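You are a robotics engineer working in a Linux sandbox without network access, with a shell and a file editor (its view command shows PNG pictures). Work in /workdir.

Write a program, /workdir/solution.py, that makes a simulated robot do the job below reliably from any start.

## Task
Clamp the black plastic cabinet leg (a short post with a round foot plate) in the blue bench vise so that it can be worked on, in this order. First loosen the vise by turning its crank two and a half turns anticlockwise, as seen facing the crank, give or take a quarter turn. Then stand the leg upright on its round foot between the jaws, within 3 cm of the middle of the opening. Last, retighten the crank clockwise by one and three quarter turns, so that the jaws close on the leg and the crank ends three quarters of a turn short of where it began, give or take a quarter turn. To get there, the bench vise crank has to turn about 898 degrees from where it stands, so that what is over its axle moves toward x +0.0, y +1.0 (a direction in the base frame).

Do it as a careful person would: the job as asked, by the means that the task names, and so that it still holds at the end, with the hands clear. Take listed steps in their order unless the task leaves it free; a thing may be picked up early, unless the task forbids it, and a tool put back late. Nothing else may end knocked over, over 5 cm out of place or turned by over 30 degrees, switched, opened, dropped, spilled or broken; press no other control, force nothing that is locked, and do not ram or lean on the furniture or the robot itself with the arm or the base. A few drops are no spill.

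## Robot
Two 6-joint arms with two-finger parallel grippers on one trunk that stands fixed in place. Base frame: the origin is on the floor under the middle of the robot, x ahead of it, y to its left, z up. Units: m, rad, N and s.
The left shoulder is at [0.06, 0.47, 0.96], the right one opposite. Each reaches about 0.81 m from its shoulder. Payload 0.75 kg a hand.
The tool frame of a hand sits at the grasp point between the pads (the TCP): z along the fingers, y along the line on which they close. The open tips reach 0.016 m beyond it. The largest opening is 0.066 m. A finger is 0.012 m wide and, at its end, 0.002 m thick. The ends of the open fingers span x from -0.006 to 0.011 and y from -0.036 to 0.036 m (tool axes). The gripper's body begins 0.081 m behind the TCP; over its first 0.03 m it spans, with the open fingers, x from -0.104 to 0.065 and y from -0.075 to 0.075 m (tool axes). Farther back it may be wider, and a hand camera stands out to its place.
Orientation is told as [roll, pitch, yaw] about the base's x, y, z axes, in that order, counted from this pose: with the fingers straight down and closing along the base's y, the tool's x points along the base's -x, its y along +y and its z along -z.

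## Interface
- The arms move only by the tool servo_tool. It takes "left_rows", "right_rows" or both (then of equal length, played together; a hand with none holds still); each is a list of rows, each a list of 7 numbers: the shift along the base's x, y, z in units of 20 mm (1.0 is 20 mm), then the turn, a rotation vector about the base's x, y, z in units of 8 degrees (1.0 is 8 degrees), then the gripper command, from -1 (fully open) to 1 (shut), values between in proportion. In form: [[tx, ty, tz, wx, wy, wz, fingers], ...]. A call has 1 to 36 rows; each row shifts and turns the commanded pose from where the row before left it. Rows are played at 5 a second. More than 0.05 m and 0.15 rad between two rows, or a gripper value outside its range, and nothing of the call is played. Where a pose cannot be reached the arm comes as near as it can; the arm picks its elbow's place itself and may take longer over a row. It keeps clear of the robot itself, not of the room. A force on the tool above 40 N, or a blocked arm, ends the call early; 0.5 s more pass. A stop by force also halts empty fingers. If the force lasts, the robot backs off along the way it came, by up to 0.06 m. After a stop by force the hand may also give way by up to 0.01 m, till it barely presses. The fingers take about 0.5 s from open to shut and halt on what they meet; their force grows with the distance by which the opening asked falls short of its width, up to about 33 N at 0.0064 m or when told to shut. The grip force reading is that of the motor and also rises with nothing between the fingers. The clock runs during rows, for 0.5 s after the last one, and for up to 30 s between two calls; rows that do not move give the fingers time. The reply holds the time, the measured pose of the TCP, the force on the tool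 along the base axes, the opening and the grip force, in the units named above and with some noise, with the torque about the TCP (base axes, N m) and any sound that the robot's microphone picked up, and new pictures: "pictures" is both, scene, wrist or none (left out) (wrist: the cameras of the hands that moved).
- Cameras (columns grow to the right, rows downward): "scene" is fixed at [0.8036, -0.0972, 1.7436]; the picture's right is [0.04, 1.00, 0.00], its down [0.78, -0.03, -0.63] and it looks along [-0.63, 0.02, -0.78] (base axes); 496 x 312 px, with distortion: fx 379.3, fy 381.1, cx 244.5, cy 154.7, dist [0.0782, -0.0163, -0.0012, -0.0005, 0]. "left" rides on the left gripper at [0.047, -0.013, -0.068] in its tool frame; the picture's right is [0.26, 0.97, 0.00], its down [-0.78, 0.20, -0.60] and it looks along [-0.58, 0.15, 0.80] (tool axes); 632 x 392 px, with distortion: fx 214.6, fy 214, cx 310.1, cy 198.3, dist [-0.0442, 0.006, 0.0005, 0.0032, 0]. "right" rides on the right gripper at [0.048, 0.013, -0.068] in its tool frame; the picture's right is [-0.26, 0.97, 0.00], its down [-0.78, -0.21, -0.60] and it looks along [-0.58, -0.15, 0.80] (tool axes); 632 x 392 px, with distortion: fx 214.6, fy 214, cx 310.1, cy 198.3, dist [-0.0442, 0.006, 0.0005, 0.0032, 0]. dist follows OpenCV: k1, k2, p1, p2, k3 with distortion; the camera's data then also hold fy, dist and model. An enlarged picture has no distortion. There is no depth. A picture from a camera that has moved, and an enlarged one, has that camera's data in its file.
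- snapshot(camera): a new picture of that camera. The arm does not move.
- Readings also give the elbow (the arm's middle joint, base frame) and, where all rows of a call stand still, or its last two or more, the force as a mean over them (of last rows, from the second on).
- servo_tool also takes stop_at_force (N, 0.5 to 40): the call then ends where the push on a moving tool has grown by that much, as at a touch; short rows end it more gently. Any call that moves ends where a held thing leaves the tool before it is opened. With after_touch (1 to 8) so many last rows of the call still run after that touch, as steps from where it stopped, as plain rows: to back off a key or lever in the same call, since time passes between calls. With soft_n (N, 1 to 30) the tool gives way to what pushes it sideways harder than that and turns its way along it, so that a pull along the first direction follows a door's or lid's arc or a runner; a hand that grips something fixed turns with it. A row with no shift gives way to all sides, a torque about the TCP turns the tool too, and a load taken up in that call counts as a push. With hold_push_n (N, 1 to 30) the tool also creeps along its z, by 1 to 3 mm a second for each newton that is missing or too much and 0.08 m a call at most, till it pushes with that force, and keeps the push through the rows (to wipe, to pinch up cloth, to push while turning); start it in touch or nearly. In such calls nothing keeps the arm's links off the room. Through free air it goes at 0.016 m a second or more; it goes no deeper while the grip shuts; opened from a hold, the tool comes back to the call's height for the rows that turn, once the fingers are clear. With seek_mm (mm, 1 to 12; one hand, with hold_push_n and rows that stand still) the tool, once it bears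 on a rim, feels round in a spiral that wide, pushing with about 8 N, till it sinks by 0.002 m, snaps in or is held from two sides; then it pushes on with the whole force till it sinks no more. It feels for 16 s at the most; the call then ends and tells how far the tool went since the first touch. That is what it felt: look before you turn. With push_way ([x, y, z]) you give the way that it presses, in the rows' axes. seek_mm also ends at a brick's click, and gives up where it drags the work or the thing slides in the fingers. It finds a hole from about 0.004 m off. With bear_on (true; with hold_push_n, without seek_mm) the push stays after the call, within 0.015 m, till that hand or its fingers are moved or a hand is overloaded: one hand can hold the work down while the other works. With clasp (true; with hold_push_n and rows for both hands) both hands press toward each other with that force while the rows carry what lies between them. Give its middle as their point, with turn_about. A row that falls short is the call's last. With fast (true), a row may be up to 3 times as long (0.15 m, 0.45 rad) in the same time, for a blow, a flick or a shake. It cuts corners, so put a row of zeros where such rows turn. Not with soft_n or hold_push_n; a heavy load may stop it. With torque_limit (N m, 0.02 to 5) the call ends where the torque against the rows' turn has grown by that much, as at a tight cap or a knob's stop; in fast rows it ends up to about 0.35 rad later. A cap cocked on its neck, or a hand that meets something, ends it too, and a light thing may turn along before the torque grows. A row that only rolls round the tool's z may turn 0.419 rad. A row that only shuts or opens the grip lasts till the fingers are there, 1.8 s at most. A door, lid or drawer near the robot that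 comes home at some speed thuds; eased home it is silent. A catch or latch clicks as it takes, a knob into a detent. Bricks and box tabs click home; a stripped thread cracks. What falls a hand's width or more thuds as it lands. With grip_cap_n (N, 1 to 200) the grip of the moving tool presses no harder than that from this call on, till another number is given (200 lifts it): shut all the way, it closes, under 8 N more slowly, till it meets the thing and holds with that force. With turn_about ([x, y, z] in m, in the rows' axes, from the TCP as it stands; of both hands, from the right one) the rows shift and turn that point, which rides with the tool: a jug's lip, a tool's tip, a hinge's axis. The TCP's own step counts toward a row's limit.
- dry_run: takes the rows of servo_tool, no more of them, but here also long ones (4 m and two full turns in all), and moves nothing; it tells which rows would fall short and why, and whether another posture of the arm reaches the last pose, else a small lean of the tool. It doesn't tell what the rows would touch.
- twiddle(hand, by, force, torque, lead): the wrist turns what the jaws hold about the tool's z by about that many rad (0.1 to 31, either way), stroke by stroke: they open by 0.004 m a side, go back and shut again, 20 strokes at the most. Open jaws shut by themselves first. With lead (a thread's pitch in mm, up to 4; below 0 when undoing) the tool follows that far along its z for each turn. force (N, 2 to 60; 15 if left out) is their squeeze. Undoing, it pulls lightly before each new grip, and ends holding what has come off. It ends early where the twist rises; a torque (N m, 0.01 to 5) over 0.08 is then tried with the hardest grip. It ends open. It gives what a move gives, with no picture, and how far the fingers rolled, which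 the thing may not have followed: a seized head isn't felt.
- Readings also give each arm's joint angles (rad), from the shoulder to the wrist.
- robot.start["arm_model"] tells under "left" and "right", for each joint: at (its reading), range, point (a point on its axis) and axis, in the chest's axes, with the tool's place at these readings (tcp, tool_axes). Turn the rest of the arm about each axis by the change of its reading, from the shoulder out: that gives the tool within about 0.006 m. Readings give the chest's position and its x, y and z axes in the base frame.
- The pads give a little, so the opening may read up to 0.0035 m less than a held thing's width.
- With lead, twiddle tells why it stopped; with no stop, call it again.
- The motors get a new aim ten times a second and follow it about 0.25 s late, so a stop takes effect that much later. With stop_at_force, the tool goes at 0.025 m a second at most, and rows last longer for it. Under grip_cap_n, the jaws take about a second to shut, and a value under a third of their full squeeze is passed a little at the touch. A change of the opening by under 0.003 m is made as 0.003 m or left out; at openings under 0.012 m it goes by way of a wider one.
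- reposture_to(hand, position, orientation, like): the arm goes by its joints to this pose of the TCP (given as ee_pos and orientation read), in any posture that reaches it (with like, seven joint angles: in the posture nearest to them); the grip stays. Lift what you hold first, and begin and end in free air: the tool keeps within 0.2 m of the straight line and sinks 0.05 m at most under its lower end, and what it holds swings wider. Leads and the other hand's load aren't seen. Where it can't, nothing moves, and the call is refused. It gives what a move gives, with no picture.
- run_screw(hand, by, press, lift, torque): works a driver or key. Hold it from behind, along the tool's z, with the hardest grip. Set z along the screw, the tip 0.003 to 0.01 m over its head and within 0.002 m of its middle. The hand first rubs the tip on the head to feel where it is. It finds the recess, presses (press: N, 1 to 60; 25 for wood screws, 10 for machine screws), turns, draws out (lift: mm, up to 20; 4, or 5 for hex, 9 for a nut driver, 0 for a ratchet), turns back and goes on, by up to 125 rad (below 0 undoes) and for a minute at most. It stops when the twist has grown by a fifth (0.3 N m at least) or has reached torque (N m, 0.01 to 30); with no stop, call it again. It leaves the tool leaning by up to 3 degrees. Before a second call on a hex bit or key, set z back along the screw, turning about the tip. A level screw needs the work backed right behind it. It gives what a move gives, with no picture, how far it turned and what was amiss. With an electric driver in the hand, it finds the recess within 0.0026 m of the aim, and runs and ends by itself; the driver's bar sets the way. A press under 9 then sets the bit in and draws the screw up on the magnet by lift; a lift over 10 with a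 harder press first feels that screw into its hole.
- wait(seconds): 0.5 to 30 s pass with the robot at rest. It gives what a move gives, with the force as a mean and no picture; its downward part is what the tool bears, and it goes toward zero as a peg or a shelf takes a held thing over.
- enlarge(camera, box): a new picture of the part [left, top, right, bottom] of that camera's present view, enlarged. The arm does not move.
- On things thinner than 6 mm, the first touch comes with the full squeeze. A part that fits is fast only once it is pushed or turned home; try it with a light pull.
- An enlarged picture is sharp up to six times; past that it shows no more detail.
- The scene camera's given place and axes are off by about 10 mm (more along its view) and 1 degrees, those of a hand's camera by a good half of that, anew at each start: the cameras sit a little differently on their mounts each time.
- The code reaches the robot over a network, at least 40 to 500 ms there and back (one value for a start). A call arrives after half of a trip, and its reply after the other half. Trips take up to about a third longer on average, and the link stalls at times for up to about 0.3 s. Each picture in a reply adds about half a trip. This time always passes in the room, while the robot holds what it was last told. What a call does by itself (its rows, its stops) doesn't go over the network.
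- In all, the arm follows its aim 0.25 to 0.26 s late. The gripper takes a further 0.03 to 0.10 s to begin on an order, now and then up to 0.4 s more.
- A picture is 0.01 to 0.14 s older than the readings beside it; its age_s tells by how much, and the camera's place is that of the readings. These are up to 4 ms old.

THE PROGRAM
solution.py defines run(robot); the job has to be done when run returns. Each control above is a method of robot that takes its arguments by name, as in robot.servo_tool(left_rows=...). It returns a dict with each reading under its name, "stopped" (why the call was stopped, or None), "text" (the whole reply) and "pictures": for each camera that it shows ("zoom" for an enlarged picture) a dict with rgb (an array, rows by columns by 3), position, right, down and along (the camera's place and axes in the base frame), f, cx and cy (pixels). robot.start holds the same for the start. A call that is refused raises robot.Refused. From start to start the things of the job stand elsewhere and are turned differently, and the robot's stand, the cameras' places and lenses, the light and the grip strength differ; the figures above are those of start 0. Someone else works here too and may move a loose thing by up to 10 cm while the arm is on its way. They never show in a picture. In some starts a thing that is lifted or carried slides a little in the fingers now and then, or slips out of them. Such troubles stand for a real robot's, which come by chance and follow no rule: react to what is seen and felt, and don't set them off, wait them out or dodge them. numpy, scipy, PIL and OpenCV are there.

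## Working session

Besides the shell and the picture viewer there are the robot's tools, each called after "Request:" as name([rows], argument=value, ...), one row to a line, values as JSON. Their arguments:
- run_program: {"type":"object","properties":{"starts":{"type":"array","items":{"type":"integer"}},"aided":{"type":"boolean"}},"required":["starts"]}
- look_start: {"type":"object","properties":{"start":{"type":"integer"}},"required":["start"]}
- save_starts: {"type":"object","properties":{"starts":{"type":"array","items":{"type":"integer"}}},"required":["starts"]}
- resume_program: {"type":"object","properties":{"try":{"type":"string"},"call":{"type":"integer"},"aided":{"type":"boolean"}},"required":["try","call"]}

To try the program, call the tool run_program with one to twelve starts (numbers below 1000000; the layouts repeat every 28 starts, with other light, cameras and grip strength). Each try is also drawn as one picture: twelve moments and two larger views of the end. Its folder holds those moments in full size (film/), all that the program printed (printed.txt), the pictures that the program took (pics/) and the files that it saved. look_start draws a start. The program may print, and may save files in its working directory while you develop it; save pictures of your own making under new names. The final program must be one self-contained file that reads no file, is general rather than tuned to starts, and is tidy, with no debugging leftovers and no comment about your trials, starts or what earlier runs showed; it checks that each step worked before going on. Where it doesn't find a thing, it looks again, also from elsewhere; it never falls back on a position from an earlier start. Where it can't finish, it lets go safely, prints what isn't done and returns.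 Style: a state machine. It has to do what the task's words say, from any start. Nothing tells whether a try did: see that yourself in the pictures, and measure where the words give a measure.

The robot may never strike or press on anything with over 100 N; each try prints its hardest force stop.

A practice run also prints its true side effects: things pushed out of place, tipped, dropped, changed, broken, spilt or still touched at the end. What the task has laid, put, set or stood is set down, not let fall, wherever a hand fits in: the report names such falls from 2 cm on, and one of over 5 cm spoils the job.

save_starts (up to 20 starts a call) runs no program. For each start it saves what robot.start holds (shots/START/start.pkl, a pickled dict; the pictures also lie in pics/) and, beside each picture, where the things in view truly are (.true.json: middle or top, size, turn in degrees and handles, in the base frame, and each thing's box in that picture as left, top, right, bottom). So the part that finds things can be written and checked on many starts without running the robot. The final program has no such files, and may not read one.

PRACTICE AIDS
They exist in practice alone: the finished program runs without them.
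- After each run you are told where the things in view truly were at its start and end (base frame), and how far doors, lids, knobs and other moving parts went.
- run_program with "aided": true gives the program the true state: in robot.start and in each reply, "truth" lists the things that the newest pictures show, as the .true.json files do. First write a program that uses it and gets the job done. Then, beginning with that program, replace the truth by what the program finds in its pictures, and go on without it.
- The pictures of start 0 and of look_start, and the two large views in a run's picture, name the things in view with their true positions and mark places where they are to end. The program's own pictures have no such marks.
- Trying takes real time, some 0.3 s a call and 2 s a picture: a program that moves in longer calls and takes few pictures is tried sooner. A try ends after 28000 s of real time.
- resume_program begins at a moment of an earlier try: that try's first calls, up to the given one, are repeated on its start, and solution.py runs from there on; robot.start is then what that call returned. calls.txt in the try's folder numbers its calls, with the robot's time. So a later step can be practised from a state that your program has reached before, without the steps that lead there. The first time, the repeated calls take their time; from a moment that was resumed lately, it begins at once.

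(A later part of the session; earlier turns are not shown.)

```bash
cd /workdir; md5sum solution.py; wc -l solution.py; ls runs | tail -15; ls runs/035_start2016
```

```text
da339652be9a01734e3a1aa4629237cd  solution.py
1429 solution.py
034_start1181
034_start1184
034_start1187
035_start2016
035_start2017
035_start2018
035_start2019
035_start2020
035_start2021
035_start2022
035_start2023
035_start2024
035_start2025
035_start2026
035_start2027
calls.txt
film
film.png
pics
printed.txt
solution.py
```

```bash
cd /workdir; for s in 2016 2017 2018 2023; do echo == $s; grep -n -i -E "force|stop|leant|thud" runs/035_start$s/calls.txt | cut -c1-260 | head -12; echo -- printed; cat runs/035_start$s/printed.txt | head -20; done
```

```text
== 2016
-- printed
Done: the leg is clamped upright in the vise.
== 2017
-- printed
Done: the leg is clamped upright in the vise.
== 2018
-- printed
Done: the leg is clamped upright in the vise.
== 2023
-- printed
Done: the leg is clamped upright in the vise.
```

View /workdir/runs/035_start2016/film.png

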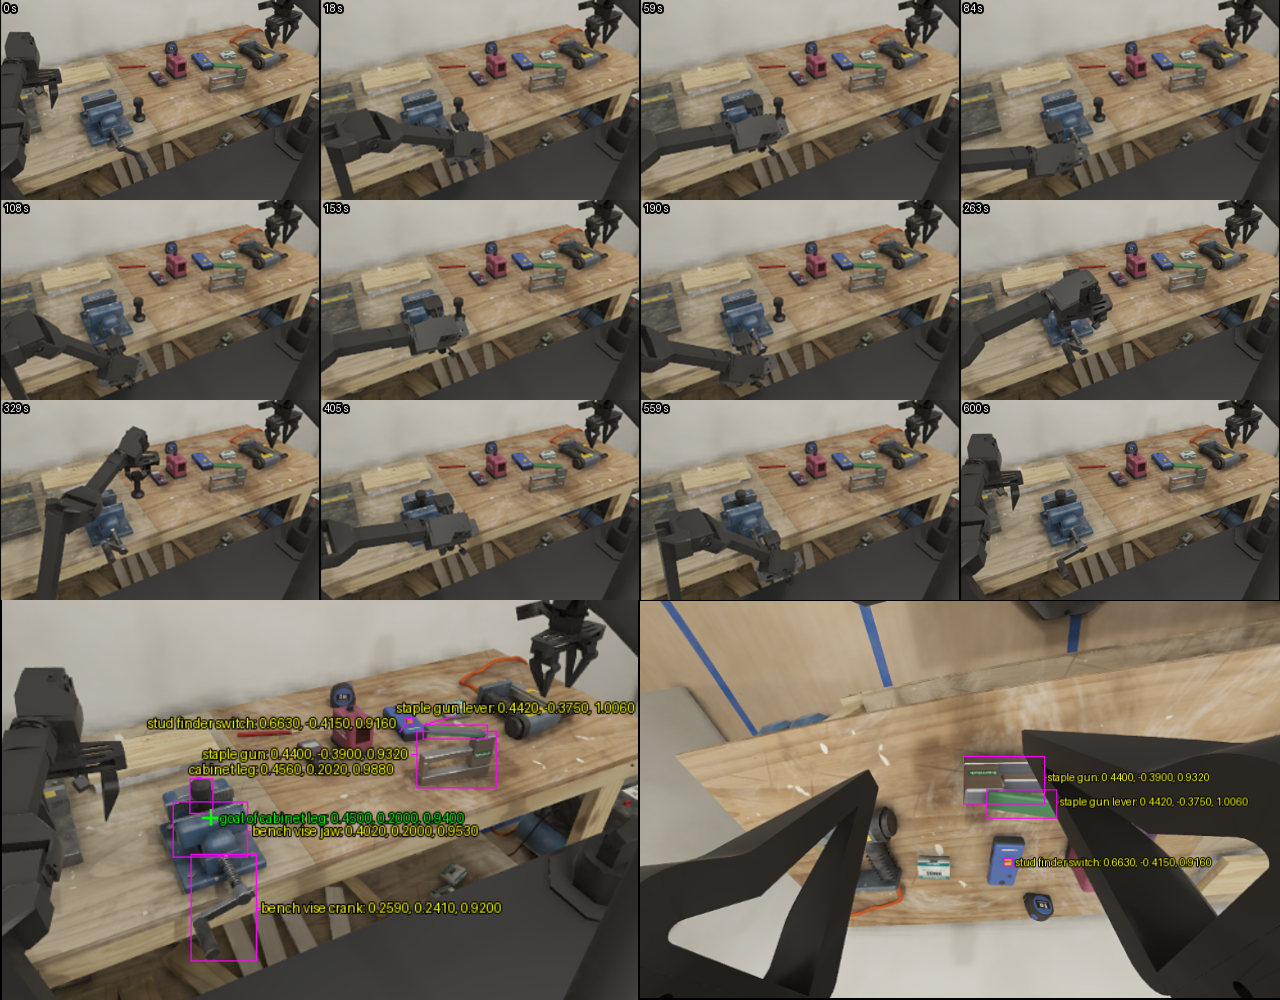

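```bash
cd /workdir; head -30 runs/035_start2016/calls.txt | cut -c1-220; wc -l runs/035_start20*/calls.txt
```

```text
1 0.3 s snapshot
2 2.6 s servo_tool
3 3.8 s dry_run
4 7.2 s servo_tool
5 8.1 s servo_tool
6 9.2 s dry_run
7 12.5 s servo_tool
8 13.5 s servo_tool
9 14.2 s dry_run
10 17.0 s servo_tool
11 17.9 s servo_tool
12 19.9 s servo_tool
13 21.0 s servo_tool
14 22.0 s servo_tool
15 22.9 s servo_tool
16 25.5 s servo_tool
17 26.7 s servo_tool
18 27.6 s servo_tool
19 28.6 s servo_tool
20 31.3 s servo_tool
21 33.8 s servo_tool
22 35.1 s servo_tool
23 37.2 s servo_tool
24 38.4 s servo_tool
25 39.3 s servo_tool
26 40.9 s servo_tool
27 41.8 s servo_tool
28 44.6 s servo_tool
29 46.5 s servo_tool
30 48.2 s servo_tool
  386 runs/035_start2016/calls.txt
  398 runs/035_start2017/calls.txt
  359 runs/035_start2018/calls.txt
  365 runs/035_start2019/calls.txt
  358 runs/035_start2020/calls.txt
  351 runs/035_start2021/calls.txt
  343 runs/035_start2022/calls.txt
  372 runs/035_start2023/calls.txt
  367 runs/035_start2024/calls.txt
  361 runs/035_start2025/calls.txt
  361 runs/035_start2026/calls.txt
  348 runs/035_start2027/calls.txt
 4369 total
```

Request:
run_program(starts=[2028,2029,2030,2031,2032,2033,2034,2035,2036,2037,2038,2039])

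```text
start 2028: the program ran to its end; ended at 584 s after 360 calls; force stops 0; side effects: none; picture: runs/036_start2028/film.png
truly, at the start (base frame, m): bench vise crank middle [0.313, 0.222, 0.899], turned to 3378.0 degrees (shut 0.0, open 4200.0); cabinet leg middle [0.483, 0.106, 0.927], turned 7.0 degrees; bench vise throat top [0.48, 0.25, 0.94], turned -90.0 degrees; staple gun lever middle [0.492, -0.325, 1.006], turned to -0.0 degrees (shut 0.0, open 19.0); bench vise jaw middle [0.456, 0.25, 0.953], slid to 0.0563 (shut 0.0, open 0.07); staple gun middle [0.49, -0.34, 0.932], turned -98.0 degrees
truly, at the end (base frame, m): bench vise crank middle [0.309, 0.29, 0.92], turned to 3135.7 degrees (shut 0.0, open 4200.0); cabinet leg middle [0.506, 0.251, 0.988], turned -67.0 degrees; staple gun lever middle [0.492, -0.325, 1.006], turned to -0.0 degrees (shut 0.0, open 19.0); bench vise jaw middle [0.452, 0.25, 0.953], slid to 0.0523 (shut 0.0, open 0.07); staple gun middle [0.49, -0.34, 0.932], turned -98.0 degrees
truly, parts that move: bench vise crank turns from 0 (shut) to 4200 (open) degrees: 3378 at the start, 2475.9 to 3378.2 on the way, 3135.7 at the end; staple gun lever turns from 0 (shut) to 19 (open) degrees: -0 at the start, -0 to -0 on the way, -0 at the end; bench vise jaw slides from 0 (shut) to 70 (open) mm: 56.3 at the start, 41.3 to 56.3 on the way, 52.3 at the end; hinge borer feed lever turns from 0 (shut) to 60 (open) degrees: -0 at the start, -0 to -0 on the way, -0 at the end; laser measure switch slides from 0 (shut) to 14 (open) mm: 0 at the start, 0 to 0 on the way, 0 at the end; laser measure measure key slides from 0 (shut) to 3 (open) mm: -0 at the start, -0 to -0 on the way, -0 at the end; line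 laser switch slides from 0 (shut) to 14 (open) mm: -0 at the start, -0 to -0 on the way, -0 at the end; hinge borer switch slides from 0 (shut) to 14 (open) mm: -0 at the start, -0 to -0 on the way, -0 at the end
Done: the leg is clamped upright in the vise.

start 2029: the program ran to its end; ended at 576 s after 357 calls; force stops 0; side effects: none; picture: runs/036_start2029/film.png
truly, at the start (base frame, m): bench vise crank middle [0.363, 0.222, 0.899], turned to 3378.0 degrees (shut 0.0, open 4200.0); cabinet leg middle [0.524, 0.059, 0.927], turned -105.0 degrees; bench vise throat top [0.53, 0.25, 0.94], turned -90.0 degrees; bench vise jaw middle [0.506, 0.25, 0.953], slid to 0.0563 (shut 0.0, open 0.07); staple gun lever middle [0.542, -0.325, 1.006], turned to -0.0 degrees (shut 0.0, open 19.0); staple gun middle [0.54, -0.34, 0.932], turned -98.0 degrees; hinge borer feed lever middle [0.698, 0.605, 1.224], turned to -0.0 degrees (shut 0.0, open 60.0)
truly, at the end (base frame, m): bench vise crank middle [0.359, 0.291, 0.921], turned to 3138.2 degrees (shut 0.0, open 4200.0); cabinet leg middle [0.556, 0.251, 0.988], turned -113.0 degrees; bench vise throat top [0.53, 0.25, 0.94], turned -90.0 degrees; bench vise jaw middle [0.502, 0.25, 0.953], slid to 0.0523 (shut 0.0, open 0.07); staple gun lever middle [0.542, -0.325, 1.006], turned to -0.0 degrees (shut 0.0, open 19.0); staple gun middle [0.54, -0.34, 0.932], turned -98.0 degrees
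truly, parts that move: bench vise crank turns from 0 (shut) to 4200 (open) degrees: 3378 at the start, 2474.4 to 3378.6 on the way, 3138.2 at the end; bench vise jaw slides from 0 (shut) to 70 (open) mm: 56.3 at the start, 41.2 to 56.3 on the way, 52.3 at the end; staple gun lever turns from 0 (shut) to 19 (open) degrees: -0 at the start, -0 to -0 on the way, -0 at the end; hinge borer feed lever turns from 0 (shut) to 60 (open) degrees: -0 at the start, -0 to -0 on the way, -0 at the end; laser measure switch slides from 0 (shut) to 14 (open) mm: 0 at the start, 0 to 0 on the way, 0 at the end; laser measure measure key slides from 0 (shut) to 3 (open) mm: -0 at the start, -0 to -0 on the way, -0 at the end; line laser switch slides from 0 (shut) to 14 (open) mm: -0 at the start, -0 to -0 on the way, -0 at the end; hinge borer switch slides from 0 (shut) to 14 (open) mm: -0 at the start, -0 to -0 on the way, -0 at the end
Done: the leg is clamped upright in the vise.

start 2030: the program ran to its end; ended at 575 s after 363 calls; force stops 0; side effects: none; picture: runs/036_start2030/film.png
truly, at the start (base frame, m): bench vise crank middle [0.313, 0.222, 0.899], turned to 3378.0 degrees (shut 0.0, open 4200.0); cabinet leg middle [0.505, 0.051, 0.927], turned -84.0 degrees; bench vise throat top [0.48, 0.25, 0.94], turned -90.0 degrees; staple gun lever middle [0.492, -0.325, 1.006], turned to -0.0 degrees (shut 0.0, open 19.0); bench vise jaw middle [0.456, 0.25, 0.953], slid to 0.0563 (shut 0.0, open 0.07); staple gun middle [0.49, -0.34, 0.932], turned -98.0 degrees
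truly, at the end (base frame, m): bench vise crank middle [0.309, 0.29, 0.92], turned to 3135.5 degrees (shut 0.0, open 4200.0); cabinet leg middle [0.506, 0.252, 0.988], turned -157.0 degrees; bench vise throat top [0.48, 0.25, 0.94], turned -90.0 degrees; staple gun lever middle [0.492, -0.325, 1.006], turned to -0.0 degrees (shut 0.0, open 19.0); bench vise jaw middle [0.452, 0.25, 0.953], slid to 0.0523 (shut 0.0, open 0.07); staple gun middle [0.49, -0.34, 0.932], turned -98.0 degrees
truly, parts that move: bench vise crank turns from 0 (shut) to 4200 (open) degrees: 3378 at the start, 2479.4 to 3378.9 on the way, 3135.5 at the end; staple gun lever turns from 0 (shut) to 19 (open) degrees: -0 at the start, -0 to -0 on the way, -0 at the end; bench vise jaw slides from 0 (shut) to 70 (open) mm: 56.3 at the start, 41.3 to 56.3 on the way, 52.3 at the end; hinge borer quill slides from 0 (shut) to 60 (open) mm: -0 at the start, -0 to -0 on the way, -0 at the end; laser measure switch slides from 0 (shut) to 14 (open) mm: 0 at the start, 0 to 0 on the way, 0 at the end; laser measure measure key slides from 0 (shut) to 3 (open) mm: -0 at the start, -0 to -0 on the way, -0 at the end; line laser switch slides from 0 (shut) to 14 (open) mm: -0 at the start, -0 to -0 on the way, -0 at the end; hinge borer feed lever turns from 0 (shut) to 60 (open) degrees: -0 at the start, -0 to -0 on the way, -0 at the end
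Done: the leg is clamped upright in the vise.

start 2031: the program ran to its end; ended at 744 s after 357 calls; force stops 0; side effects: none; picture: runs/036_start2031/film.png
truly, at the start (base frame, m): bench vise crank middle [0.363, 0.222, 0.899], turned to 3378.0 degrees (shut 0.0, open 4200.0); cabinet leg middle [0.526, 0.036, 0.927], turned 2.0 degrees; bench vise throat top [0.53, 0.25, 0.94], turned -90.0 degrees; staple gun lever middle [0.542, -0.325, 1.006], turned to -0.0 degrees (shut 0.0, open 19.0); staple gun middle [0.54, -0.34, 0.932], turned -98.0 degrees; bench vise jaw middle [0.506, 0.25, 0.953], slid to 0.0563 (shut 0.0, open 0.07); hinge borer feed lever middle [0.698, 0.605, 1.224], turned to -0.0 degrees (shut 0.0, open 60.0)
truly, at the end (base frame, m): bench vise crank middle [0.359, 0.29, 0.919], turned to 3134.4 degrees (shut 0.0, open 4200.0); cabinet leg middle [0.556, 0.252, 0.988], turned -23.0 degrees; bench vise throat top [0.53, 0.25, 0.94], turned -90.0 degrees; staple gun lever middle [0.542, -0.325, 1.006], turned to -0.0 degrees (shut 0.0, open 19.0); staple gun middle [0.54, -0.34, 0.932], turned -98.0 degrees; bench vise jaw middle [0.502, 0.25, 0.953], slid to 0.0522 (shut 0.0, open 0.07); hinge borer feed lever middle [0.698, 0.605, 1.224], turned to -0.0 degrees (shut 0.0, open 60.0)
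truly, parts that move: bench vise crank turns from 0 (shut) to 4200 (open) degrees: 3378 at the start, 2480.4 to 3378.2 on the way, 3134.4 at the end; staple gun lever turns from 0 (shut) to 19 (open) degrees: -0 at the start, -0 to -0 on the way, -0 at the end; bench vise jaw slides from 0 (shut) to 70 (open) mm: 56.3 at the start, 41.3 to 56.3 on the way, 52.2 at the end; hinge borer feed lever turns from 0 (shut) to 60 (open) degrees: -0 at the start, -0 to -0 on the way, -0 at the end; hinge borer switch slides from 0 (shut) to 14 (open) mm: -0 at the start, -0 to -0 on the way, -0 at the end; laser measure switch slides from 0 (shut) to 14 (open) mm: 0 at the start, 0 to 0 on the way, 0 at the end; laser measure measure key slides from 0 (shut) to 3 (open) mm: -0 at the start, -0 to -0 on the way, -0 at the end; line laser switch slides from 0 (shut) to 14 (open) mm: -0 at the start, -0 to -0 on the way, -0 at the end
Done: the leg is clamped upright in the vise.

start 2032: the program ran to its end; ended at 617 s after 376 calls; force stops 2, the hardest at 40 N; side effects: none; picture: runs/036_start2032/film.png
truly, at the start (base frame, m): bench vise crank middle [0.263, 0.222, 0.899], turned to 3378.0 degrees (shut 0.0, open 4200.0); cabinet leg middle [0.455, 0.031, 0.927], turned 95.0 degrees; bench vise throat top [0.43, 0.25, 0.94], turned -90.0 degrees; staple gun lever middle [0.442, -0.325, 1.006], turned to -0.0 degrees (shut 0.0, open 19.0); bench vise jaw middle [0.406, 0.25, 0.953], slid to 0.0563 (shut 0.0, open 0.07); staple gun middle [0.44, -0.34, 0.932], turned -98.0 degrees; hinge borer feed lever middle [0.598, 0.605, 1.224], turned to -0.0 degrees (shut 0.0, open 60.0); brad nailer trigger middle [0.57, -0.678, 0.91], slid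 to -0.0 (shut 0.0, open 0.008); brad nailer middle [0.599, -0.692, 0.91], turned -90.0 degrees; stud finder switch middle [0.663, -0.365, 0.916], slid to 0.0 (shut 0.0, open 0.014)
truly, at the end (base frame, m): bench vise crank middle [0.259, 0.29, 0.919], turned to 3134.8 degrees (shut 0.0, open 4200.0); cabinet leg middle [0.456, 0.253, 0.988], turned 67.0 degrees; bench vise throat top [0.43, 0.25, 0.94], turned -90.0 degrees; staple gun lever middle [0.442, -0.325, 1.006], turned to -0.0 degrees (shut 0.0, open 19.0); bench vise jaw middle [0.402, 0.25, 0.953], slid to 0.0522 (shut 0.0, open 0.07); staple gun middle [0.44, -0.34, 0.932], turned -98.0 degrees; brad nailer trigger middle [0.57, -0.678, 0.91], slid to -0.0 (shut 0.0, open 0.008); brad nailer middle [0.599, -0.692, 0.91], turned -90.0 degrees; stud finder switch middle [0.663, -0.365, 0.916], slid to 0.0 (shut 0.0, open 0.014)
truly, parts that move: bench vise crank turns from 0 (shut) to 4200 (open) degrees: 3378 at the start, 2474.3 to 3378.4 on the way, 3134.8 at the end; staple gun lever turns from 0 (shut) to 19 (open) degrees: -0 at the start, -0 to -0 on the way, -0 at the end; bench vise jaw slides from 0 (shut) to 70 (open) mm: 56.3 at the start, 41.2 to 56.3 on the way, 52.2 at the end; hinge borer feed lever turns from 0 (shut) to 60 (open) degrees: -0 at the start, -0 to -0 on the way, -0 at the end; brad nailer trigger slides from 0 (shut) to 8 (open) mm: -0 at the start, -0 to -0 on the way, -0 at the end; stud finder switch slides from 0 (shut) to 14 (open) mm: 0 at the start, 0 to 0 on the way, 0 at the end; laser measure switch slides from 0 (shut) to 14 (open) mm: 0 at the start, 0 to 0 on the way, 0 at the end; laser measure measure key slides from 0 (shut) to 3 (open) mm: -0 at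 the start, -0 to -0 on the way, -0 at the end
Done: the leg is clamped upright in the vise.

start 2033: the program ran to its end; ended at 636 s after 374 calls; force stops 0; side effects: none; picture: runs/036_start2033/film.png
truly, at the start (base frame, m): bench vise crank middle [0.363, 0.172, 0.899], turned to 3378.0 degrees (shut 0.0, open 4200.0); cabinet leg middle [0.525, -0.064, 0.927], turned 86.0 degrees; bench vise throat top [0.53, 0.2, 0.94], turned -90.0 degrees; staple gun lever middle [0.542, -0.375, 1.006], turned to -0.0 degrees (shut 0.0, open 19.0); bench vise jaw middle [0.506, 0.2, 0.953], slid to 0.0563 (shut 0.0, open 0.07); staple gun middle [0.54, -0.39, 0.932], turned -98.0 degrees
truly, at the end (base frame, m): bench vise crank middle [0.359, 0.241, 0.922], turned to 3138.3 degrees (shut 0.0, open 4200.0); cabinet leg middle [0.556, 0.202, 0.988], turned 23.0 degrees; bench vise throat top [0.53, 0.2, 0.94], turned -90.0 degrees; staple gun lever middle [0.542, -0.375, 1.006], turned to -0.0 degrees (shut 0.0, open 19.0); bench vise jaw middle [0.502, 0.2, 0.953], slid to 0.0523 (shut 0.0, open 0.07); staple gun middle [0.54, -0.39, 0.932], turned -98.0 degrees
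truly, parts that move: bench vise crank turns from 0 (shut) to 4200 (open) degrees: 3378 at the start, 2480.2 to 3379.3 on the way, 3138.3 at the end; staple gun lever turns from 0 (shut) to 19 (open) degrees: -0 at the start, -0 to -0 on the way, -0 at the end; bench vise jaw slides from 0 (shut) to 70 (open) mm: 56.3 at the start, 41.3 to 56.3 on the way, 52.3 at the end; hinge borer quill slides from 0 (shut) to 60 (open) mm: -0 at the start, -0 to -0 on the way, -0 at the end; laser measure switch slides from 0 (shut) to 14 (open) mm: 0 at the start, 0 to 0 on the way, 0 at the end; laser measure measure key slides from 0 (shut) to 3 (open) mm: -0 at the start, -0 to -0 on the way, -0 at the end; line laser switch slides from 0 (shut) to 14 (open) mm: -0 at the start, -0 to -0 on the way, -0 at the end; stud finder switch slides from 0 (shut) to 14 (open) mm: 0 at the start, 0 to 0 on the way, 0 at the end
Done: the leg is clamped upright in the vise.

start 2034: the program ran to its end; ended at 557 s after 348 calls; force stops 0; side effects: none; picture: runs/036_start2034/film.png
truly, at the start (base frame, m): bench vise crank middle [0.363, 0.172, 0.899], turned to 3378.0 degrees (shut 0.0, open 4200.0); cabinet leg middle [0.561, -0.023, 0.927], turned -24.0 degrees; bench vise throat top [0.53, 0.2, 0.94], turned -90.0 degrees; bench vise jaw middle [0.506, 0.2, 0.953], slid to 0.0563 (shut 0.0, open 0.07); staple gun lever middle [0.542, -0.375, 1.006], turned to -0.0 degrees (shut 0.0, open 19.0); staple gun middle [0.54, -0.39, 0.932], turned -98.0 degrees
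truly, at the end (base frame, m): bench vise crank middle [0.359, 0.241, 0.922], turned to 3138.7 degrees (shut 0.0, open 4200.0); cabinet leg middle [0.556, 0.202, 0.988], turned -67.0 degrees; bench vise throat top [0.53, 0.2, 0.94], turned -90.0 degrees; bench vise jaw middle [0.502, 0.2, 0.953], slid to 0.0523 (shut 0.0, open 0.07); staple gun lever middle [0.542, -0.375, 1.006], turned to -0.0 degrees (shut 0.0, open 19.0); staple gun middle [0.54, -0.39, 0.932], turned -98.0 degrees
truly, parts that move: bench vise crank turns from 0 (shut) to 4200 (open) degrees: 3378 at the start, 2481.7 to 3378.3 on the way, 3138.7 at the end; bench vise jaw slides from 0 (shut) to 70 (open) mm: 56.3 at the start, 41.4 to 56.3 on the way, 52.3 at the end; staple gun lever turns from 0 (shut) to 19 (open) degrees: -0 at the start, -0 to -0 on the way, -0 at the end; hinge borer quill slides from 0 (shut) to 60 (open) mm: -0 at the start, -0 to -0 on the way, -0 at the end; hinge borer bit turns from 0 (shut) to 360 (open) degrees: 0 at the start, 0 to 0 on the way, 0 at the end; laser measure switch slides from 0 (shut) to 14 (open) mm: 0 at the start, 0 to 0 on the way, 0 at the end; laser measure measure key slides from 0 (shut) to 3 (open) mm: -0 at the start, -0 to -0 on the way, -0 at the end; line laser switch slides from 0 (shut) to 14 (open) mm: -0 at the start, -0 to -0 on the way, -0 at the end
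Done: the leg is clamped upright in the vise.

start 2035: the program ran to its end; ended at 584 s after 370 calls; force stops 0; side effects: none; picture: runs/036_start2035/film.png
truly, at the start (base frame, m): bench vise crank middle [0.313, 0.172, 0.899], turned to 3378.0 degrees (shut 0.0, open 4200.0); cabinet leg middle [0.485, 0.067, 0.927], turned 76.0 degrees; bench vise throat top [0.48, 0.2, 0.94], turned -90.0 degrees; staple gun lever middle [0.492, -0.375, 1.006], turned to -0.0 degrees (shut 0.0, open 19.0); bench vise jaw middle [0.456, 0.2, 0.953], slid to 0.0563 (shut 0.0, open 0.07); staple gun middle [0.49, -0.39, 0.932], turned -98.0 degrees
truly, at the end (base frame, m): bench vise crank middle [0.309, 0.241, 0.92], turned to 3136.0 degrees (shut 0.0, open 4200.0); cabinet leg middle [0.506, 0.203, 0.988], turned 23.0 degrees; bench vise throat top [0.48, 0.2, 0.94], turned -90.0 degrees; staple gun lever middle [0.492, -0.375, 1.006], turned to -0.0 degrees (shut 0.0, open 19.0); bench vise jaw middle [0.452, 0.2, 0.953], slid to 0.0523 (shut 0.0, open 0.07); staple gun middle [0.49, -0.39, 0.932], turned -98.0 degrees
truly, parts that move: bench vise crank turns from 0 (shut) to 4200 (open) degrees: 3378 at the start, 2480.3 to 3379 on the way, 3136 at the end; staple gun lever turns from 0 (shut) to 19 (open) degrees: -0 at the start, -0 to -0 on the way, -0 at the end; bench vise jaw slides from 0 (shut) to 70 (open) mm: 56.3 at the start, 41.3 to 56.3 on the way, 52.3 at the end; laser measure switch slides from 0 (shut) to 14 (open) mm: 0 at the start, 0 to 0 on the way, 0 at the end; laser measure measure key slides from 0 (shut) to 3 (open) mm: -0 at the start, -0 to -0 on the way, -0 at the end; line laser switch slides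 from 0 (shut) to 14 (open) mm: -0 at the start, -0 to -0 on the way, -0 at the end; hinge borer feed lever turns from 0 (shut) to 60 (open) degrees: -0 at the start, -0 to -0 on the way, -0 at the end
Done: the leg is clamped upright in the vise.

start 2036: the program ran to its end; ended at 610 s after 352 calls; force stops 0; side effects: none; picture: runs/036_start2036/film.png
truly, at the start (base frame, m): bench vise crank middle [0.313, 0.172, 0.899], turned to 3378.0 degrees (shut 0.0, open 4200.0); cabinet leg middle [0.475, -0.042, 0.927], turned -117.0 degrees; bench vise throat top [0.48, 0.2, 0.94], turned -90.0 degrees; staple gun lever middle [0.492, -0.375, 1.006], turned to -0.0 degrees (shut 0.0, open 19.0); staple gun middle [0.49, -0.39, 0.932], turned -98.0 degrees; bench vise jaw middle [0.456, 0.2, 0.953], slid to 0.0563 (shut 0.0, open 0.07); hinge borer feed lever middle [0.648, 0.555, 1.224], turned to -0.0 degrees (shut 0.0, open 60.0)
truly, at the end (base frame, m): bench vise crank middle [0.309, 0.241, 0.923], turned to 3139.9 degrees (shut 0.0, open 4200.0); cabinet leg middle [0.506, 0.201, 0.988], turned -157.0 degrees; bench vise throat top [0.48, 0.2, 0.94], turned -90.0 degrees; staple gun lever middle [0.492, -0.375, 1.006], turned to -0.0 degrees (shut 0.0, open 19.0); staple gun middle [0.49, -0.39, 0.932], turned -98.0 degrees; bench vise jaw middle [0.452, 0.2, 0.953], slid to 0.0523 (shut 0.0, open 0.07)
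truly, parts that move: bench vise crank turns from 0 (shut) to 4200 (open) degrees: 3378 at the start, 2478.3 to 3378 on the way, 3139.9 at the end; staple gun lever turns from 0 (shut) to 19 (open) degrees: -0 at the start, -0 to -0 on the way, -0 at the end; bench vise jaw slides from 0 (shut) to 70 (open) mm: 56.3 at the start, 41.3 to 56.3 on the way, 52.3 at the end; hinge borer feed lever turns from 0 (shut) to 60 (open) degrees: -0 at the start, -0 to -0 on the way, -0 at the end; laser measure switch slides from 0 (shut) to 14 (open) mm: 0 at the start, 0 to 0 on the way, 0 at the end; laser measure measure key slides from 0 (shut) to 3 (open) mm: -0 at the start, -0 to -0 on the way, -0 at the end; line laser switch slides from 0 (shut) to 14 (open) mm: -0 at the start, -0 to -0 on the way, -0 at the end; stud finder switch slides from 0 (shut) to 14 (open) mm: 0 at the start, 0 to 0 on the way, 0 at the end
Done: the leg is clamped upright in the vise.

start 2037: the program ran to its end; ended at 601 s after 359 calls; force stops 0; side effects: none; picture: runs/036_start2037/film.png
truly, at the start (base frame, m): bench vise crank middle [0.313, 0.222, 0.899], turned to 3378.0 degrees (shut 0.0, open 4200.0); cabinet leg middle [0.472, 0.037, 0.927], turned -115.0 degrees; bench vise throat top [0.48, 0.25, 0.94], turned -90.0 degrees; bench vise jaw middle [0.456, 0.25, 0.953], slid to 0.0563 (shut 0.0, open 0.07); staple gun lever middle [0.492, -0.325, 1.006], turned to -0.0 degrees (shut 0.0, open 19.0); staple gun middle [0.49, -0.34, 0.932], turned -98.0 degrees
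truly, at the end (base frame, m): bench vise crank middle [0.309, 0.291, 0.922], turned to 3138.8 degrees (shut 0.0, open 4200.0); cabinet leg middle [0.506, 0.252, 0.988], turned -157.0 degrees; bench vise jaw middle [0.452, 0.25, 0.953], slid to 0.0523 (shut 0.0, open 0.07); staple gun lever middle [0.492, -0.325, 1.006], turned to -0.0 degrees (shut 0.0, open 19.0); staple gun middle [0.49, -0.34, 0.932], turned -98.0 degrees
truly, parts that move: bench vise crank turns from 0 (shut) to 4200 (open) degrees: 3378 at the start, 2474.7 to 3378 on the way, 3138.8 at the end; bench vise jaw slides from 0 (shut) to 70 (open) mm: 56.3 at the start, 41.2 to 56.3 on the way, 52.3 at the end; staple gun lever turns from 0 (shut) to 19 (open) degrees: -0 at the start, -0 to -0 on the way, -0 at the end; laser measure switch slides from 0 (shut) to 14 (open) mm: 0 at the start, 0 to 0 on the way, 0 at the end; laser measure measure key slides from 0 (shut) to 3 (open) mm: -0 at the start, -0 to -0 on the way, -0 at the end; line laser switch slides from 0 (shut) to 14 (open) mm: -0 at the start, -0 to -0 on the way, -0 at the end; hinge borer feed lever turns from 0 (shut) to 60 (open) degrees: -0 at the start, -0 to -0 on the way, -0 at the end
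Done: the leg is clamped upright in the vise.

start 2038: the program ran to its end; ended at 595 s after 363 calls; force stops 0; side effects: none; picture: runs/036_start2038/film.png
truly, at the start (base frame, m): bench vise crank middle [0.313, 0.172, 0.899], turned to 3378.0 degrees (shut 0.0, open 4200.0); cabinet leg middle [0.507, -0.033, 0.927], turned -160.0 degrees; bench vise throat top [0.48, 0.2, 0.94], turned -90.0 degrees; staple gun lever middle [0.492, -0.375, 1.006], turned to -0.0 degrees (shut 0.0, open 19.0); staple gun middle [0.49, -0.39, 0.932], turned -98.0 degrees; bench vise jaw middle [0.456, 0.2, 0.953], slid to 0.0563 (shut 0.0, open 0.07); hinge borer feed lever middle [0.648, 0.555, 1.224], turned to -0.0 degrees (shut 0.0, open 60.0)
truly, at the end (base frame, m): bench vise crank middle [0.309, 0.241, 0.921], turned to 3137.0 degrees (shut 0.0, open 4200.0); cabinet leg middle [0.506, 0.2, 0.988], turned 157.0 degrees; bench vise throat top [0.48, 0.2, 0.94], turned -90.0 degrees; staple gun lever middle [0.492, -0.375, 1.006], turned to -0.0 degrees (shut 0.0, open 19.0); staple gun middle [0.49, -0.39, 0.932], turned -98.0 degrees; bench vise jaw middle [0.452, 0.2, 0.953], slid to 0.0523 (shut 0.0, open 0.07)
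truly, parts that move: bench vise crank turns from 0 (shut) to 4200 (open) degrees: 3378 at the start, 2476 to 3378.6 on the way, 3137 at the end; staple gun lever turns from 0 (shut) to 19 (open) degrees: -0 at the start, -0 to -0 on the way, -0 at the end; bench vise jaw slides from 0 (shut) to 70 (open) mm: 56.3 at the start, 41.3 to 56.3 on the way, 52.3 at the end; hinge borer feed lever turns from 0 (shut) to 60 (open) degrees: -0 at the start, -0 to -0 on the way, -0 at the end; hinge borer quill slides from 0 (shut) to 60 (open) mm: -0 at the start, -0 to -0 on the way, -0 at the end; laser measure switch slides from 0 (shut) to 14 (open) mm: 0 at the start, 0 to 0 on the way, 0 at the end; laser measure measure key slides from 0 (shut) to 3 (open) mm: -0 at the start, -0 to -0 on the way, -0 at the end; line laser switch slides from 0 (shut) to 14 (open) mm: -0 at the start, -0 to -0 on the way, -0 at the end
Done: the leg is clamped upright in the vise.

start 2039: the program ran to its end; ended at 662 s after 360 calls; force stops 0; side effects: none; picture: runs/036_start2039/film.png
truly, at the start (base frame, m): bench vise crank middle [0.363, 0.222, 0.899], turned to 3378.0 degrees (shut 0.0, open 4200.0); cabinet leg middle [0.563, 0.036, 0.927], turned -16.0 degrees; bench vise throat top [0.53, 0.25, 0.94], turned -90.0 degrees; bench vise jaw middle [0.506, 0.25, 0.953], slid to 0.0563 (shut 0.0, open 0.07); staple gun lever middle [0.542, -0.325, 1.006], turned to -0.0 degrees (shut 0.0, open 19.0); staple gun middle [0.54, -0.34, 0.932], turned -98.0 degrees
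truly, at the end (base frame, m): bench vise crank middle [0.359, 0.291, 0.921], turned to 3137.4 degrees (shut 0.0, open 4200.0); cabinet leg middle [0.556, 0.253, 0.988], turned -67.0 degrees; bench vise throat top [0.53, 0.25, 0.94], turned -90.0 degrees; bench vise jaw middle [0.502, 0.25, 0.953], slid to 0.0523 (shut 0.0, open 0.07); staple gun lever middle [0.542, -0.325, 1.006], turned to -0.0 degrees (shut 0.0, open 19.0); staple gun middle [0.54, -0.34, 0.932], turned -98.0 degrees
truly, parts that move: bench vise crank turns from 0 (shut) to 4200 (open) degrees: 3378 at the start, 2480.5 to 3378.1 on the way, 3137.4 at the end; bench vise jaw slides from 0 (shut) to 70 (open) mm: 56.3 at the start, 41.3 to 56.3 on the way, 52.3 at the end; staple gun lever turns from 0 (shut) to 19 (open) degrees: -0 at the start, -0 to -0 on the way, -0 at the end; laser measure switch slides from 0 (shut) to 14 (open) mm: 0 at the start, 0 to 0 on the way, 0 at the end; laser measure measure key slides from 0 (shut) to 3 (open) mm: -0 at the start, -0 to -0 on the way, -0 at the end; line laser switch slides from 0 (shut) to 14 (open) mm: -0 at the start, -0 to -0 on the way, -0 at the end; stud finder switch slides from 0 (shut) to 14 (open) mm: 0 at the start, 0 to 0 on the way, 0 at the end; hinge borer switch slides from 0 (shut) to 14 (open) mm: -0 at the start, -0 to -0 on the way, -0 at the end
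Done: the leg is clamped upright in the vise.
```

Request:
run_program(starts=[2040,2041,2042,2043])

```text
start 2040: the program ran to its end; ended at 579 s after 364 calls; force stops 0; side effects: none; picture: runs/037_start2040/film.png
truly, at the start (base frame, m): bench vise crank middle [0.313, 0.222, 0.899], turned to 3378.0 degrees (shut 0.0, open 4200.0); cabinet leg middle [0.484, 0.133, 0.927], turned -19.0 degrees; bench vise throat top [0.48, 0.25, 0.94], turned -90.0 degrees; bench vise jaw middle [0.456, 0.25, 0.953], slid to 0.0563 (shut 0.0, open 0.07); staple gun lever middle [0.492, -0.325, 1.006], turned to -0.0 degrees (shut 0.0, open 19.0); staple gun middle [0.49, -0.34, 0.932], turned -98.0 degrees
truly, at the end (base frame, m): bench vise crank middle [0.309, 0.291, 0.922], turned to 3138.6 degrees (shut 0.0, open 4200.0); cabinet leg middle [0.506, 0.252, 0.988], turned -23.0 degrees; bench vise throat top [0.48, 0.25, 0.94], turned -90.0 degrees; bench vise jaw middle [0.452, 0.25, 0.953], slid to 0.0523 (shut 0.0, open 0.07); staple gun lever middle [0.492, -0.325, 1.006], turned to -0.0 degrees (shut 0.0, open 19.0); staple gun middle [0.49, -0.34, 0.932], turned -98.0 degrees
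truly, parts that move: bench vise crank turns from 0 (shut) to 4200 (open) degrees: 3378 at the start, 2476 to 3378.7 on the way, 3138.6 at the end; bench vise jaw slides from 0 (shut) to 70 (open) mm: 56.3 at the start, 41.3 to 56.3 on the way, 52.3 at the end; staple gun lever turns from 0 (shut) to 19 (open) degrees: -0 at the start, -0 to -0 on the way, -0 at the end; laser measure switch slides from 0 (shut) to 14 (open) mm: 0 at the start, 0 to 0 on the way, 0 at the end; laser measure measure key slides from 0 (shut) to 3 (open) mm: -0 at the start, -0 to -0 on the way, -0 at the end; line laser switch slides from 0 (shut) to 14 (open) mm: -0 at the start, -0 to -0 on the way, -0 at the end; hinge borer feed lever turns from 0 (shut) to 60 (open) degrees: -0 at the start, -0 to -0 on the way, -0 at the end
Done: the leg is clamped upright in the vise.

start 2041: the program ran to its end; ended at 570 s after 353 calls; force stops 0; side effects: none; picture: runs/037_start2041/film.png
truly, at the start (base frame, m): bench vise crank middle [0.263, 0.222, 0.899], turned to 3378.0 degrees (shut 0.0, open 4200.0); cabinet leg middle [0.453, 0.003, 0.927], turned -110.0 degrees; bench vise throat top [0.43, 0.25, 0.94], turned -90.0 degrees; staple gun lever middle [0.442, -0.325, 1.006], turned to -0.0 degrees (shut 0.0, open 19.0); staple gun middle [0.44, -0.34, 0.932], turned -98.0 degrees; bench vise jaw middle [0.406, 0.25, 0.953], slid to 0.0563 (shut 0.0, open 0.07); hinge borer feed lever middle [0.598, 0.605, 1.224], turned to -0.0 degrees (shut 0.0, open 60.0); hinge borer quill middle [0.68, 0.68, 1.105], slid to -0.0 (shut 0.0, open 0.06); brad nailer trigger middle [0.57, -0.678, 0.91], slid to -0.0 (shut 0.0, open 0.008); hinge borer bit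 middle [0.68, 0.68, 1.012], turned to 0.0 degrees (shut 0.0, open 360.0); brad nailer middle [0.599, -0.692, 0.91], turned -90.0 degrees; stud finder switch middle [0.663, -0.365, 0.916], slid to 0.0 (shut 0.0, open 0.014)
truly, at the end (base frame, m): bench vise crank middle [0.259, 0.291, 0.921], turned to 3138.2 degrees (shut 0.0, open 4200.0); cabinet leg middle [0.456, 0.253, 0.988], turned -157.0 degrees; bench vise throat top [0.43, 0.25, 0.94], turned -90.0 degrees; staple gun lever middle [0.442, -0.325, 1.006], turned to -0.0 degrees (shut 0.0, open 19.0); staple gun middle [0.44, -0.34, 0.932], turned -98.0 degrees; bench vise jaw middle [0.402, 0.25, 0.953], slid to 0.0523 (shut 0.0, open 0.07); brad nailer trigger middle [0.57, -0.678, 0.91], slid to -0.0 (shut 0.0, open 0.008); brad nailer middle [0.599, -0.692, 0.91], turned -90.0 degrees; stud finder switch middle [0.663, -0.365, 0.916], slid to 0.0 (shut 0.0, open 0.014)
truly, parts that move: bench vise crank turns from 0 (shut) to 4200 (open) degrees: 3378 at the start, 2475.3 to 3378 on the way, 3138.2 at the end; staple gun lever turns from 0 (shut) to 19 (open) degrees: -0 at the start, -0 to -0 on the way, -0 at the end; bench vise jaw slides from 0 (shut) to 70 (open) mm: 56.3 at the start, 41.3 to 56.3 on the way, 52.3 at the end; hinge borer feed lever turns from 0 (shut) to 60 (open) degrees: -0 at the start, -0 to -0 on the way, -0 at the end; hinge borer quill slides from 0 (shut) to 60 (open) mm: -0 at the start, -0 to -0 on the way, -0 at the end; brad nailer trigger slides from 0 (shut) to 8 (open) mm: -0 at the start, -0 to -0 on the way, -0 at the end; hinge borer bit turns from 0 (shut) to 360 (open) degrees: 0 at the start, 0 to 0 on the way, 0 at the end; stud finder switch slides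 from 0 (shut) to 14 (open) mm: 0 at the start, 0 to 0 on the way, 0 at the end
Done: the leg is clamped upright in the vise.

start 2042: the program ran to its end; ended at 592 s after 360 calls; force stops 0; side effects: none; picture: runs/037_start2042/film.png
truly, at the start (base frame, m): bench vise crank middle [0.363, 0.172, 0.899], turned to 3378.0 degrees (shut 0.0, open 4200.0); cabinet leg middle [0.548, -0.058, 0.927], turned 14.0 degrees; staple gun lever middle [0.542, -0.375, 1.006], turned to -0.0 degrees (shut 0.0, open 19.0); staple gun middle [0.54, -0.39, 0.932], turned -98.0 degrees; bench vise jaw middle [0.506, 0.2, 0.953], slid to 0.0563 (shut 0.0, open 0.07)
truly, at the end (base frame, m): bench vise crank middle [0.359, 0.241, 0.923], turned to 3139.9 degrees (shut 0.0, open 4200.0); cabinet leg middle [0.556, 0.202, 0.988], turned -23.0 degrees; staple gun lever middle [0.542, -0.375, 1.006], turned to -0.0 degrees (shut 0.0, open 19.0); staple gun middle [0.54, -0.39, 0.932], turned -98.0 degrees; bench vise jaw middle [0.502, 0.2, 0.953], slid to 0.0523 (shut 0.0, open 0.07)
truly, parts that move: bench vise crank turns from 0 (shut) to 4200 (open) degrees: 3378 at the start, 2479 to 3378.5 on the way, 3139.9 at the end; staple gun lever turns from 0 (shut) to 19 (open) degrees: -0 at the start, -0 to -0 on the way, -0 at the end; bench vise jaw slides from 0 (shut) to 70 (open) mm: 56.3 at the start, 41.3 to 56.3 on the way, 52.3 at the end; hinge borer feed lever turns from 0 (shut) to 60 (open) degrees: -0 at the start, -0 to -0 on the way, -0 at the end; hinge borer switch slides from 0 (shut) to 14 (open) mm: -0 at the start, -0 to -0 on the way, -0 at the end; hinge borer quill slides from 0 (shut) to 60 (open) mm: -0 at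 the start, -0 to -0 on the way, -0 at the end; hinge borer bit turns from 0 (shut) to 360 (open) degrees: 0 at the start, 0 to 0 on the way, 0 at the end; laser measure switch slides from 0 (shut) to 14 (open) mm: 0 at the start, 0 to 0 on the way, 0 at the end
Done: the leg is clamped upright in the vise.

start 2043: the program ran to its end; ended at 724 s after 348 calls; force stops 0; side effects: none; picture: runs/037_start2043/film.png
truly, at the start (base frame, m): bench vise crank middle [0.313, 0.222, 0.899], turned to 3378.0 degrees (shut 0.0, open 4200.0); cabinet leg middle [0.48, 0.139, 0.927], turned -5.0 degrees; bench vise throat top [0.48, 0.25, 0.94], turned -90.0 degrees; bench vise jaw middle [0.456, 0.25, 0.953], slid to 0.0563 (shut 0.0, open 0.07); staple gun lever middle [0.492, -0.325, 1.006], turned to -0.0 degrees (shut 0.0, open 19.0); staple gun middle [0.49, -0.34, 0.932], turned -98.0 degrees
truly, at the end (base frame, m): bench vise crank middle [0.309, 0.29, 0.919], turned to 3134.8 degrees (shut 0.0, open 4200.0); cabinet leg middle [0.506, 0.253, 0.988], turned -23.0 degrees; bench vise throat top [0.48, 0.25, 0.94], turned -90.0 degrees; bench vise jaw middle [0.452, 0.25, 0.953], slid to 0.0522 (shut 0.0, open 0.07); staple gun lever middle [0.492, -0.325, 1.006], turned to -0.0 degrees (shut 0.0, open 19.0); staple gun middle [0.49, -0.34, 0.932], turned -98.0 degrees
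truly, parts that move: bench vise crank turns from 0 (shut) to 4200 (open) degrees: 3378 at the start, 2473.6 to 3379 on the way, 3134.8 at the end; bench vise jaw slides from 0 (shut) to 70 (open) mm: 56.3 at the start, 41.2 to 56.3 on the way, 52.2 at the end; staple gun lever turns from 0 (shut) to 19 (open) degrees: -0 at the start, -0 to -0 on the way, -0 at the end; laser measure switch slides from 0 (shut) to 14 (open) mm: 0 at the start, 0 to 0 on the way, 0 at the end; laser measure measure key slides from 0 (shut) to 3 (open) mm: -0 at the start, -0 to -0 on the way, -0 at the end; line laser switch slides from 0 (shut) to 14 (open) mm: -0 at the start, -0 to -0 on the way, -0 at the end; hinge borer feed lever turns from 0 (shut) to 60 (open) degrees: -0 at the start, -0 to -0 on the way, -0 at the end
Done: the leg is clamped upright in the vise.
```

View /workdir/runs/036_start2032/film.png

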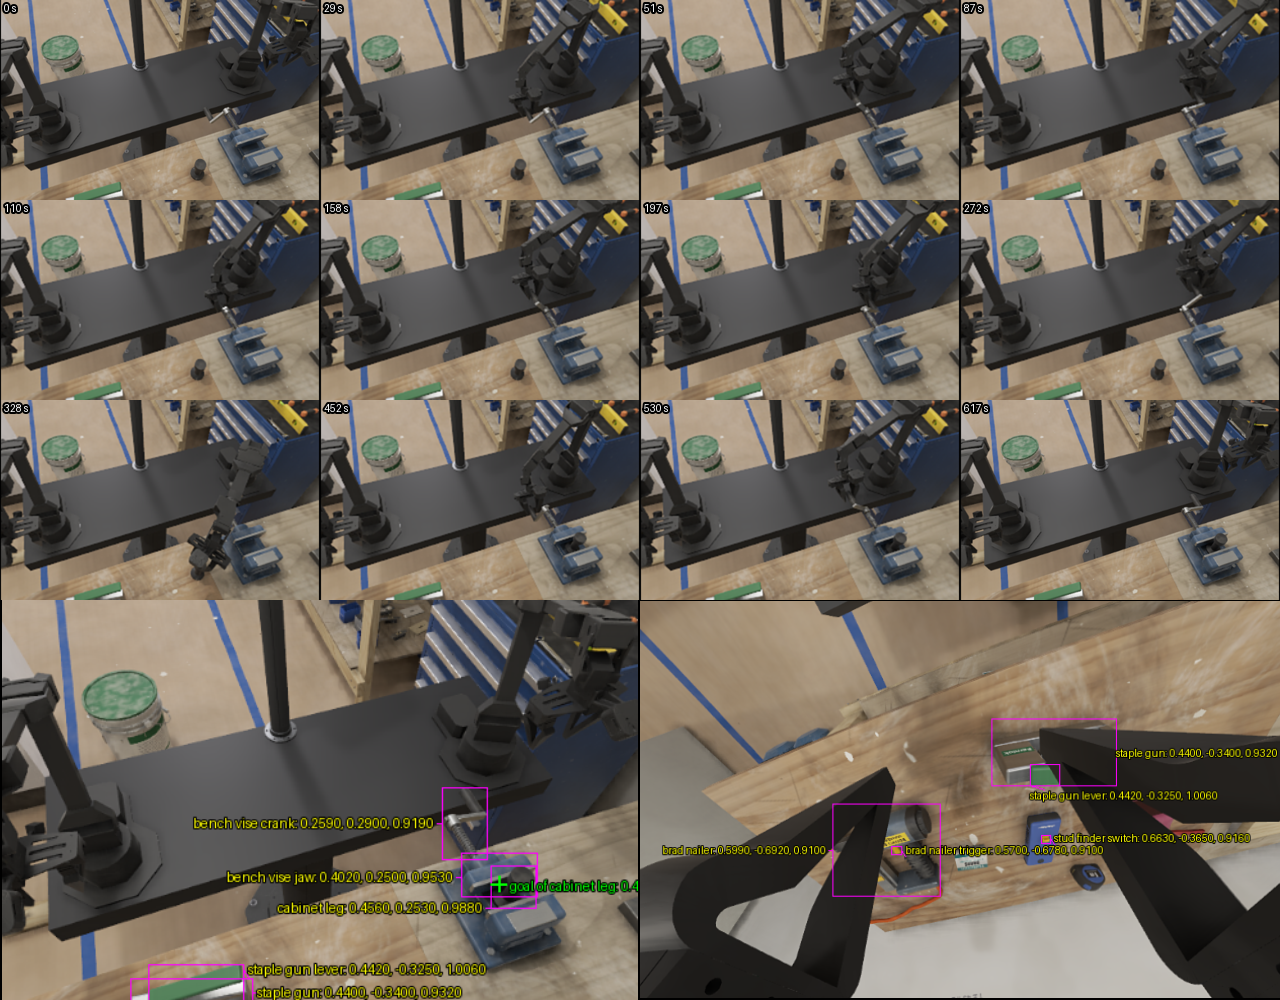

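```bash
cd /workdir; md5sum solution.py runs/03[567]_start*/solution.py | awk '{print $1}' | sort | uniq -c; python dev/lint.py; grep -n -i -E "open\(|pickle|imwrite|\.save|truth|debug|trial|start [0-9]|earlier run|os\.|sys\." solution.py; grep -n -E "^(import|from) " solution.py; grep -n "print(" solution.py; cat runs/03[567]_start*/printed.txt | sort | uniq -c
```

```text
     29 da339652be9a01734e3a1aa4629237cd
unused [] []
undefined? grid {'axes'}
undefined? run {'reason'}
undefined? build {'axes', 'place', 'opening'}
undefined? build {'parts', 'view'}
undefined? guess {'slot', 'vise'}
undefined? follow {'options'}
undefined? move {'options'}
undefined? settle {'options'}
undefined? reaches {'poses'}
undefined? track {'first', 'side'}
long []
debug []
1245:        Three trial grips tell the heading at which the pads lie on its flats."""
7:import contextlib
8:import itertools
9:from collections import Counter, namedtuple
11:import cv2
12:import numpy as np
13:from scipy.spatial import ConvexHull, QhullError
14:from scipy.spatial.transform import Rotation
1425:        print("Done: the leg is clamped upright in the vise.")
1427:        print(f"Not done: {job.undone()} ({reason}).")
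     28 Done: the leg is clamped upright in the vise.
```

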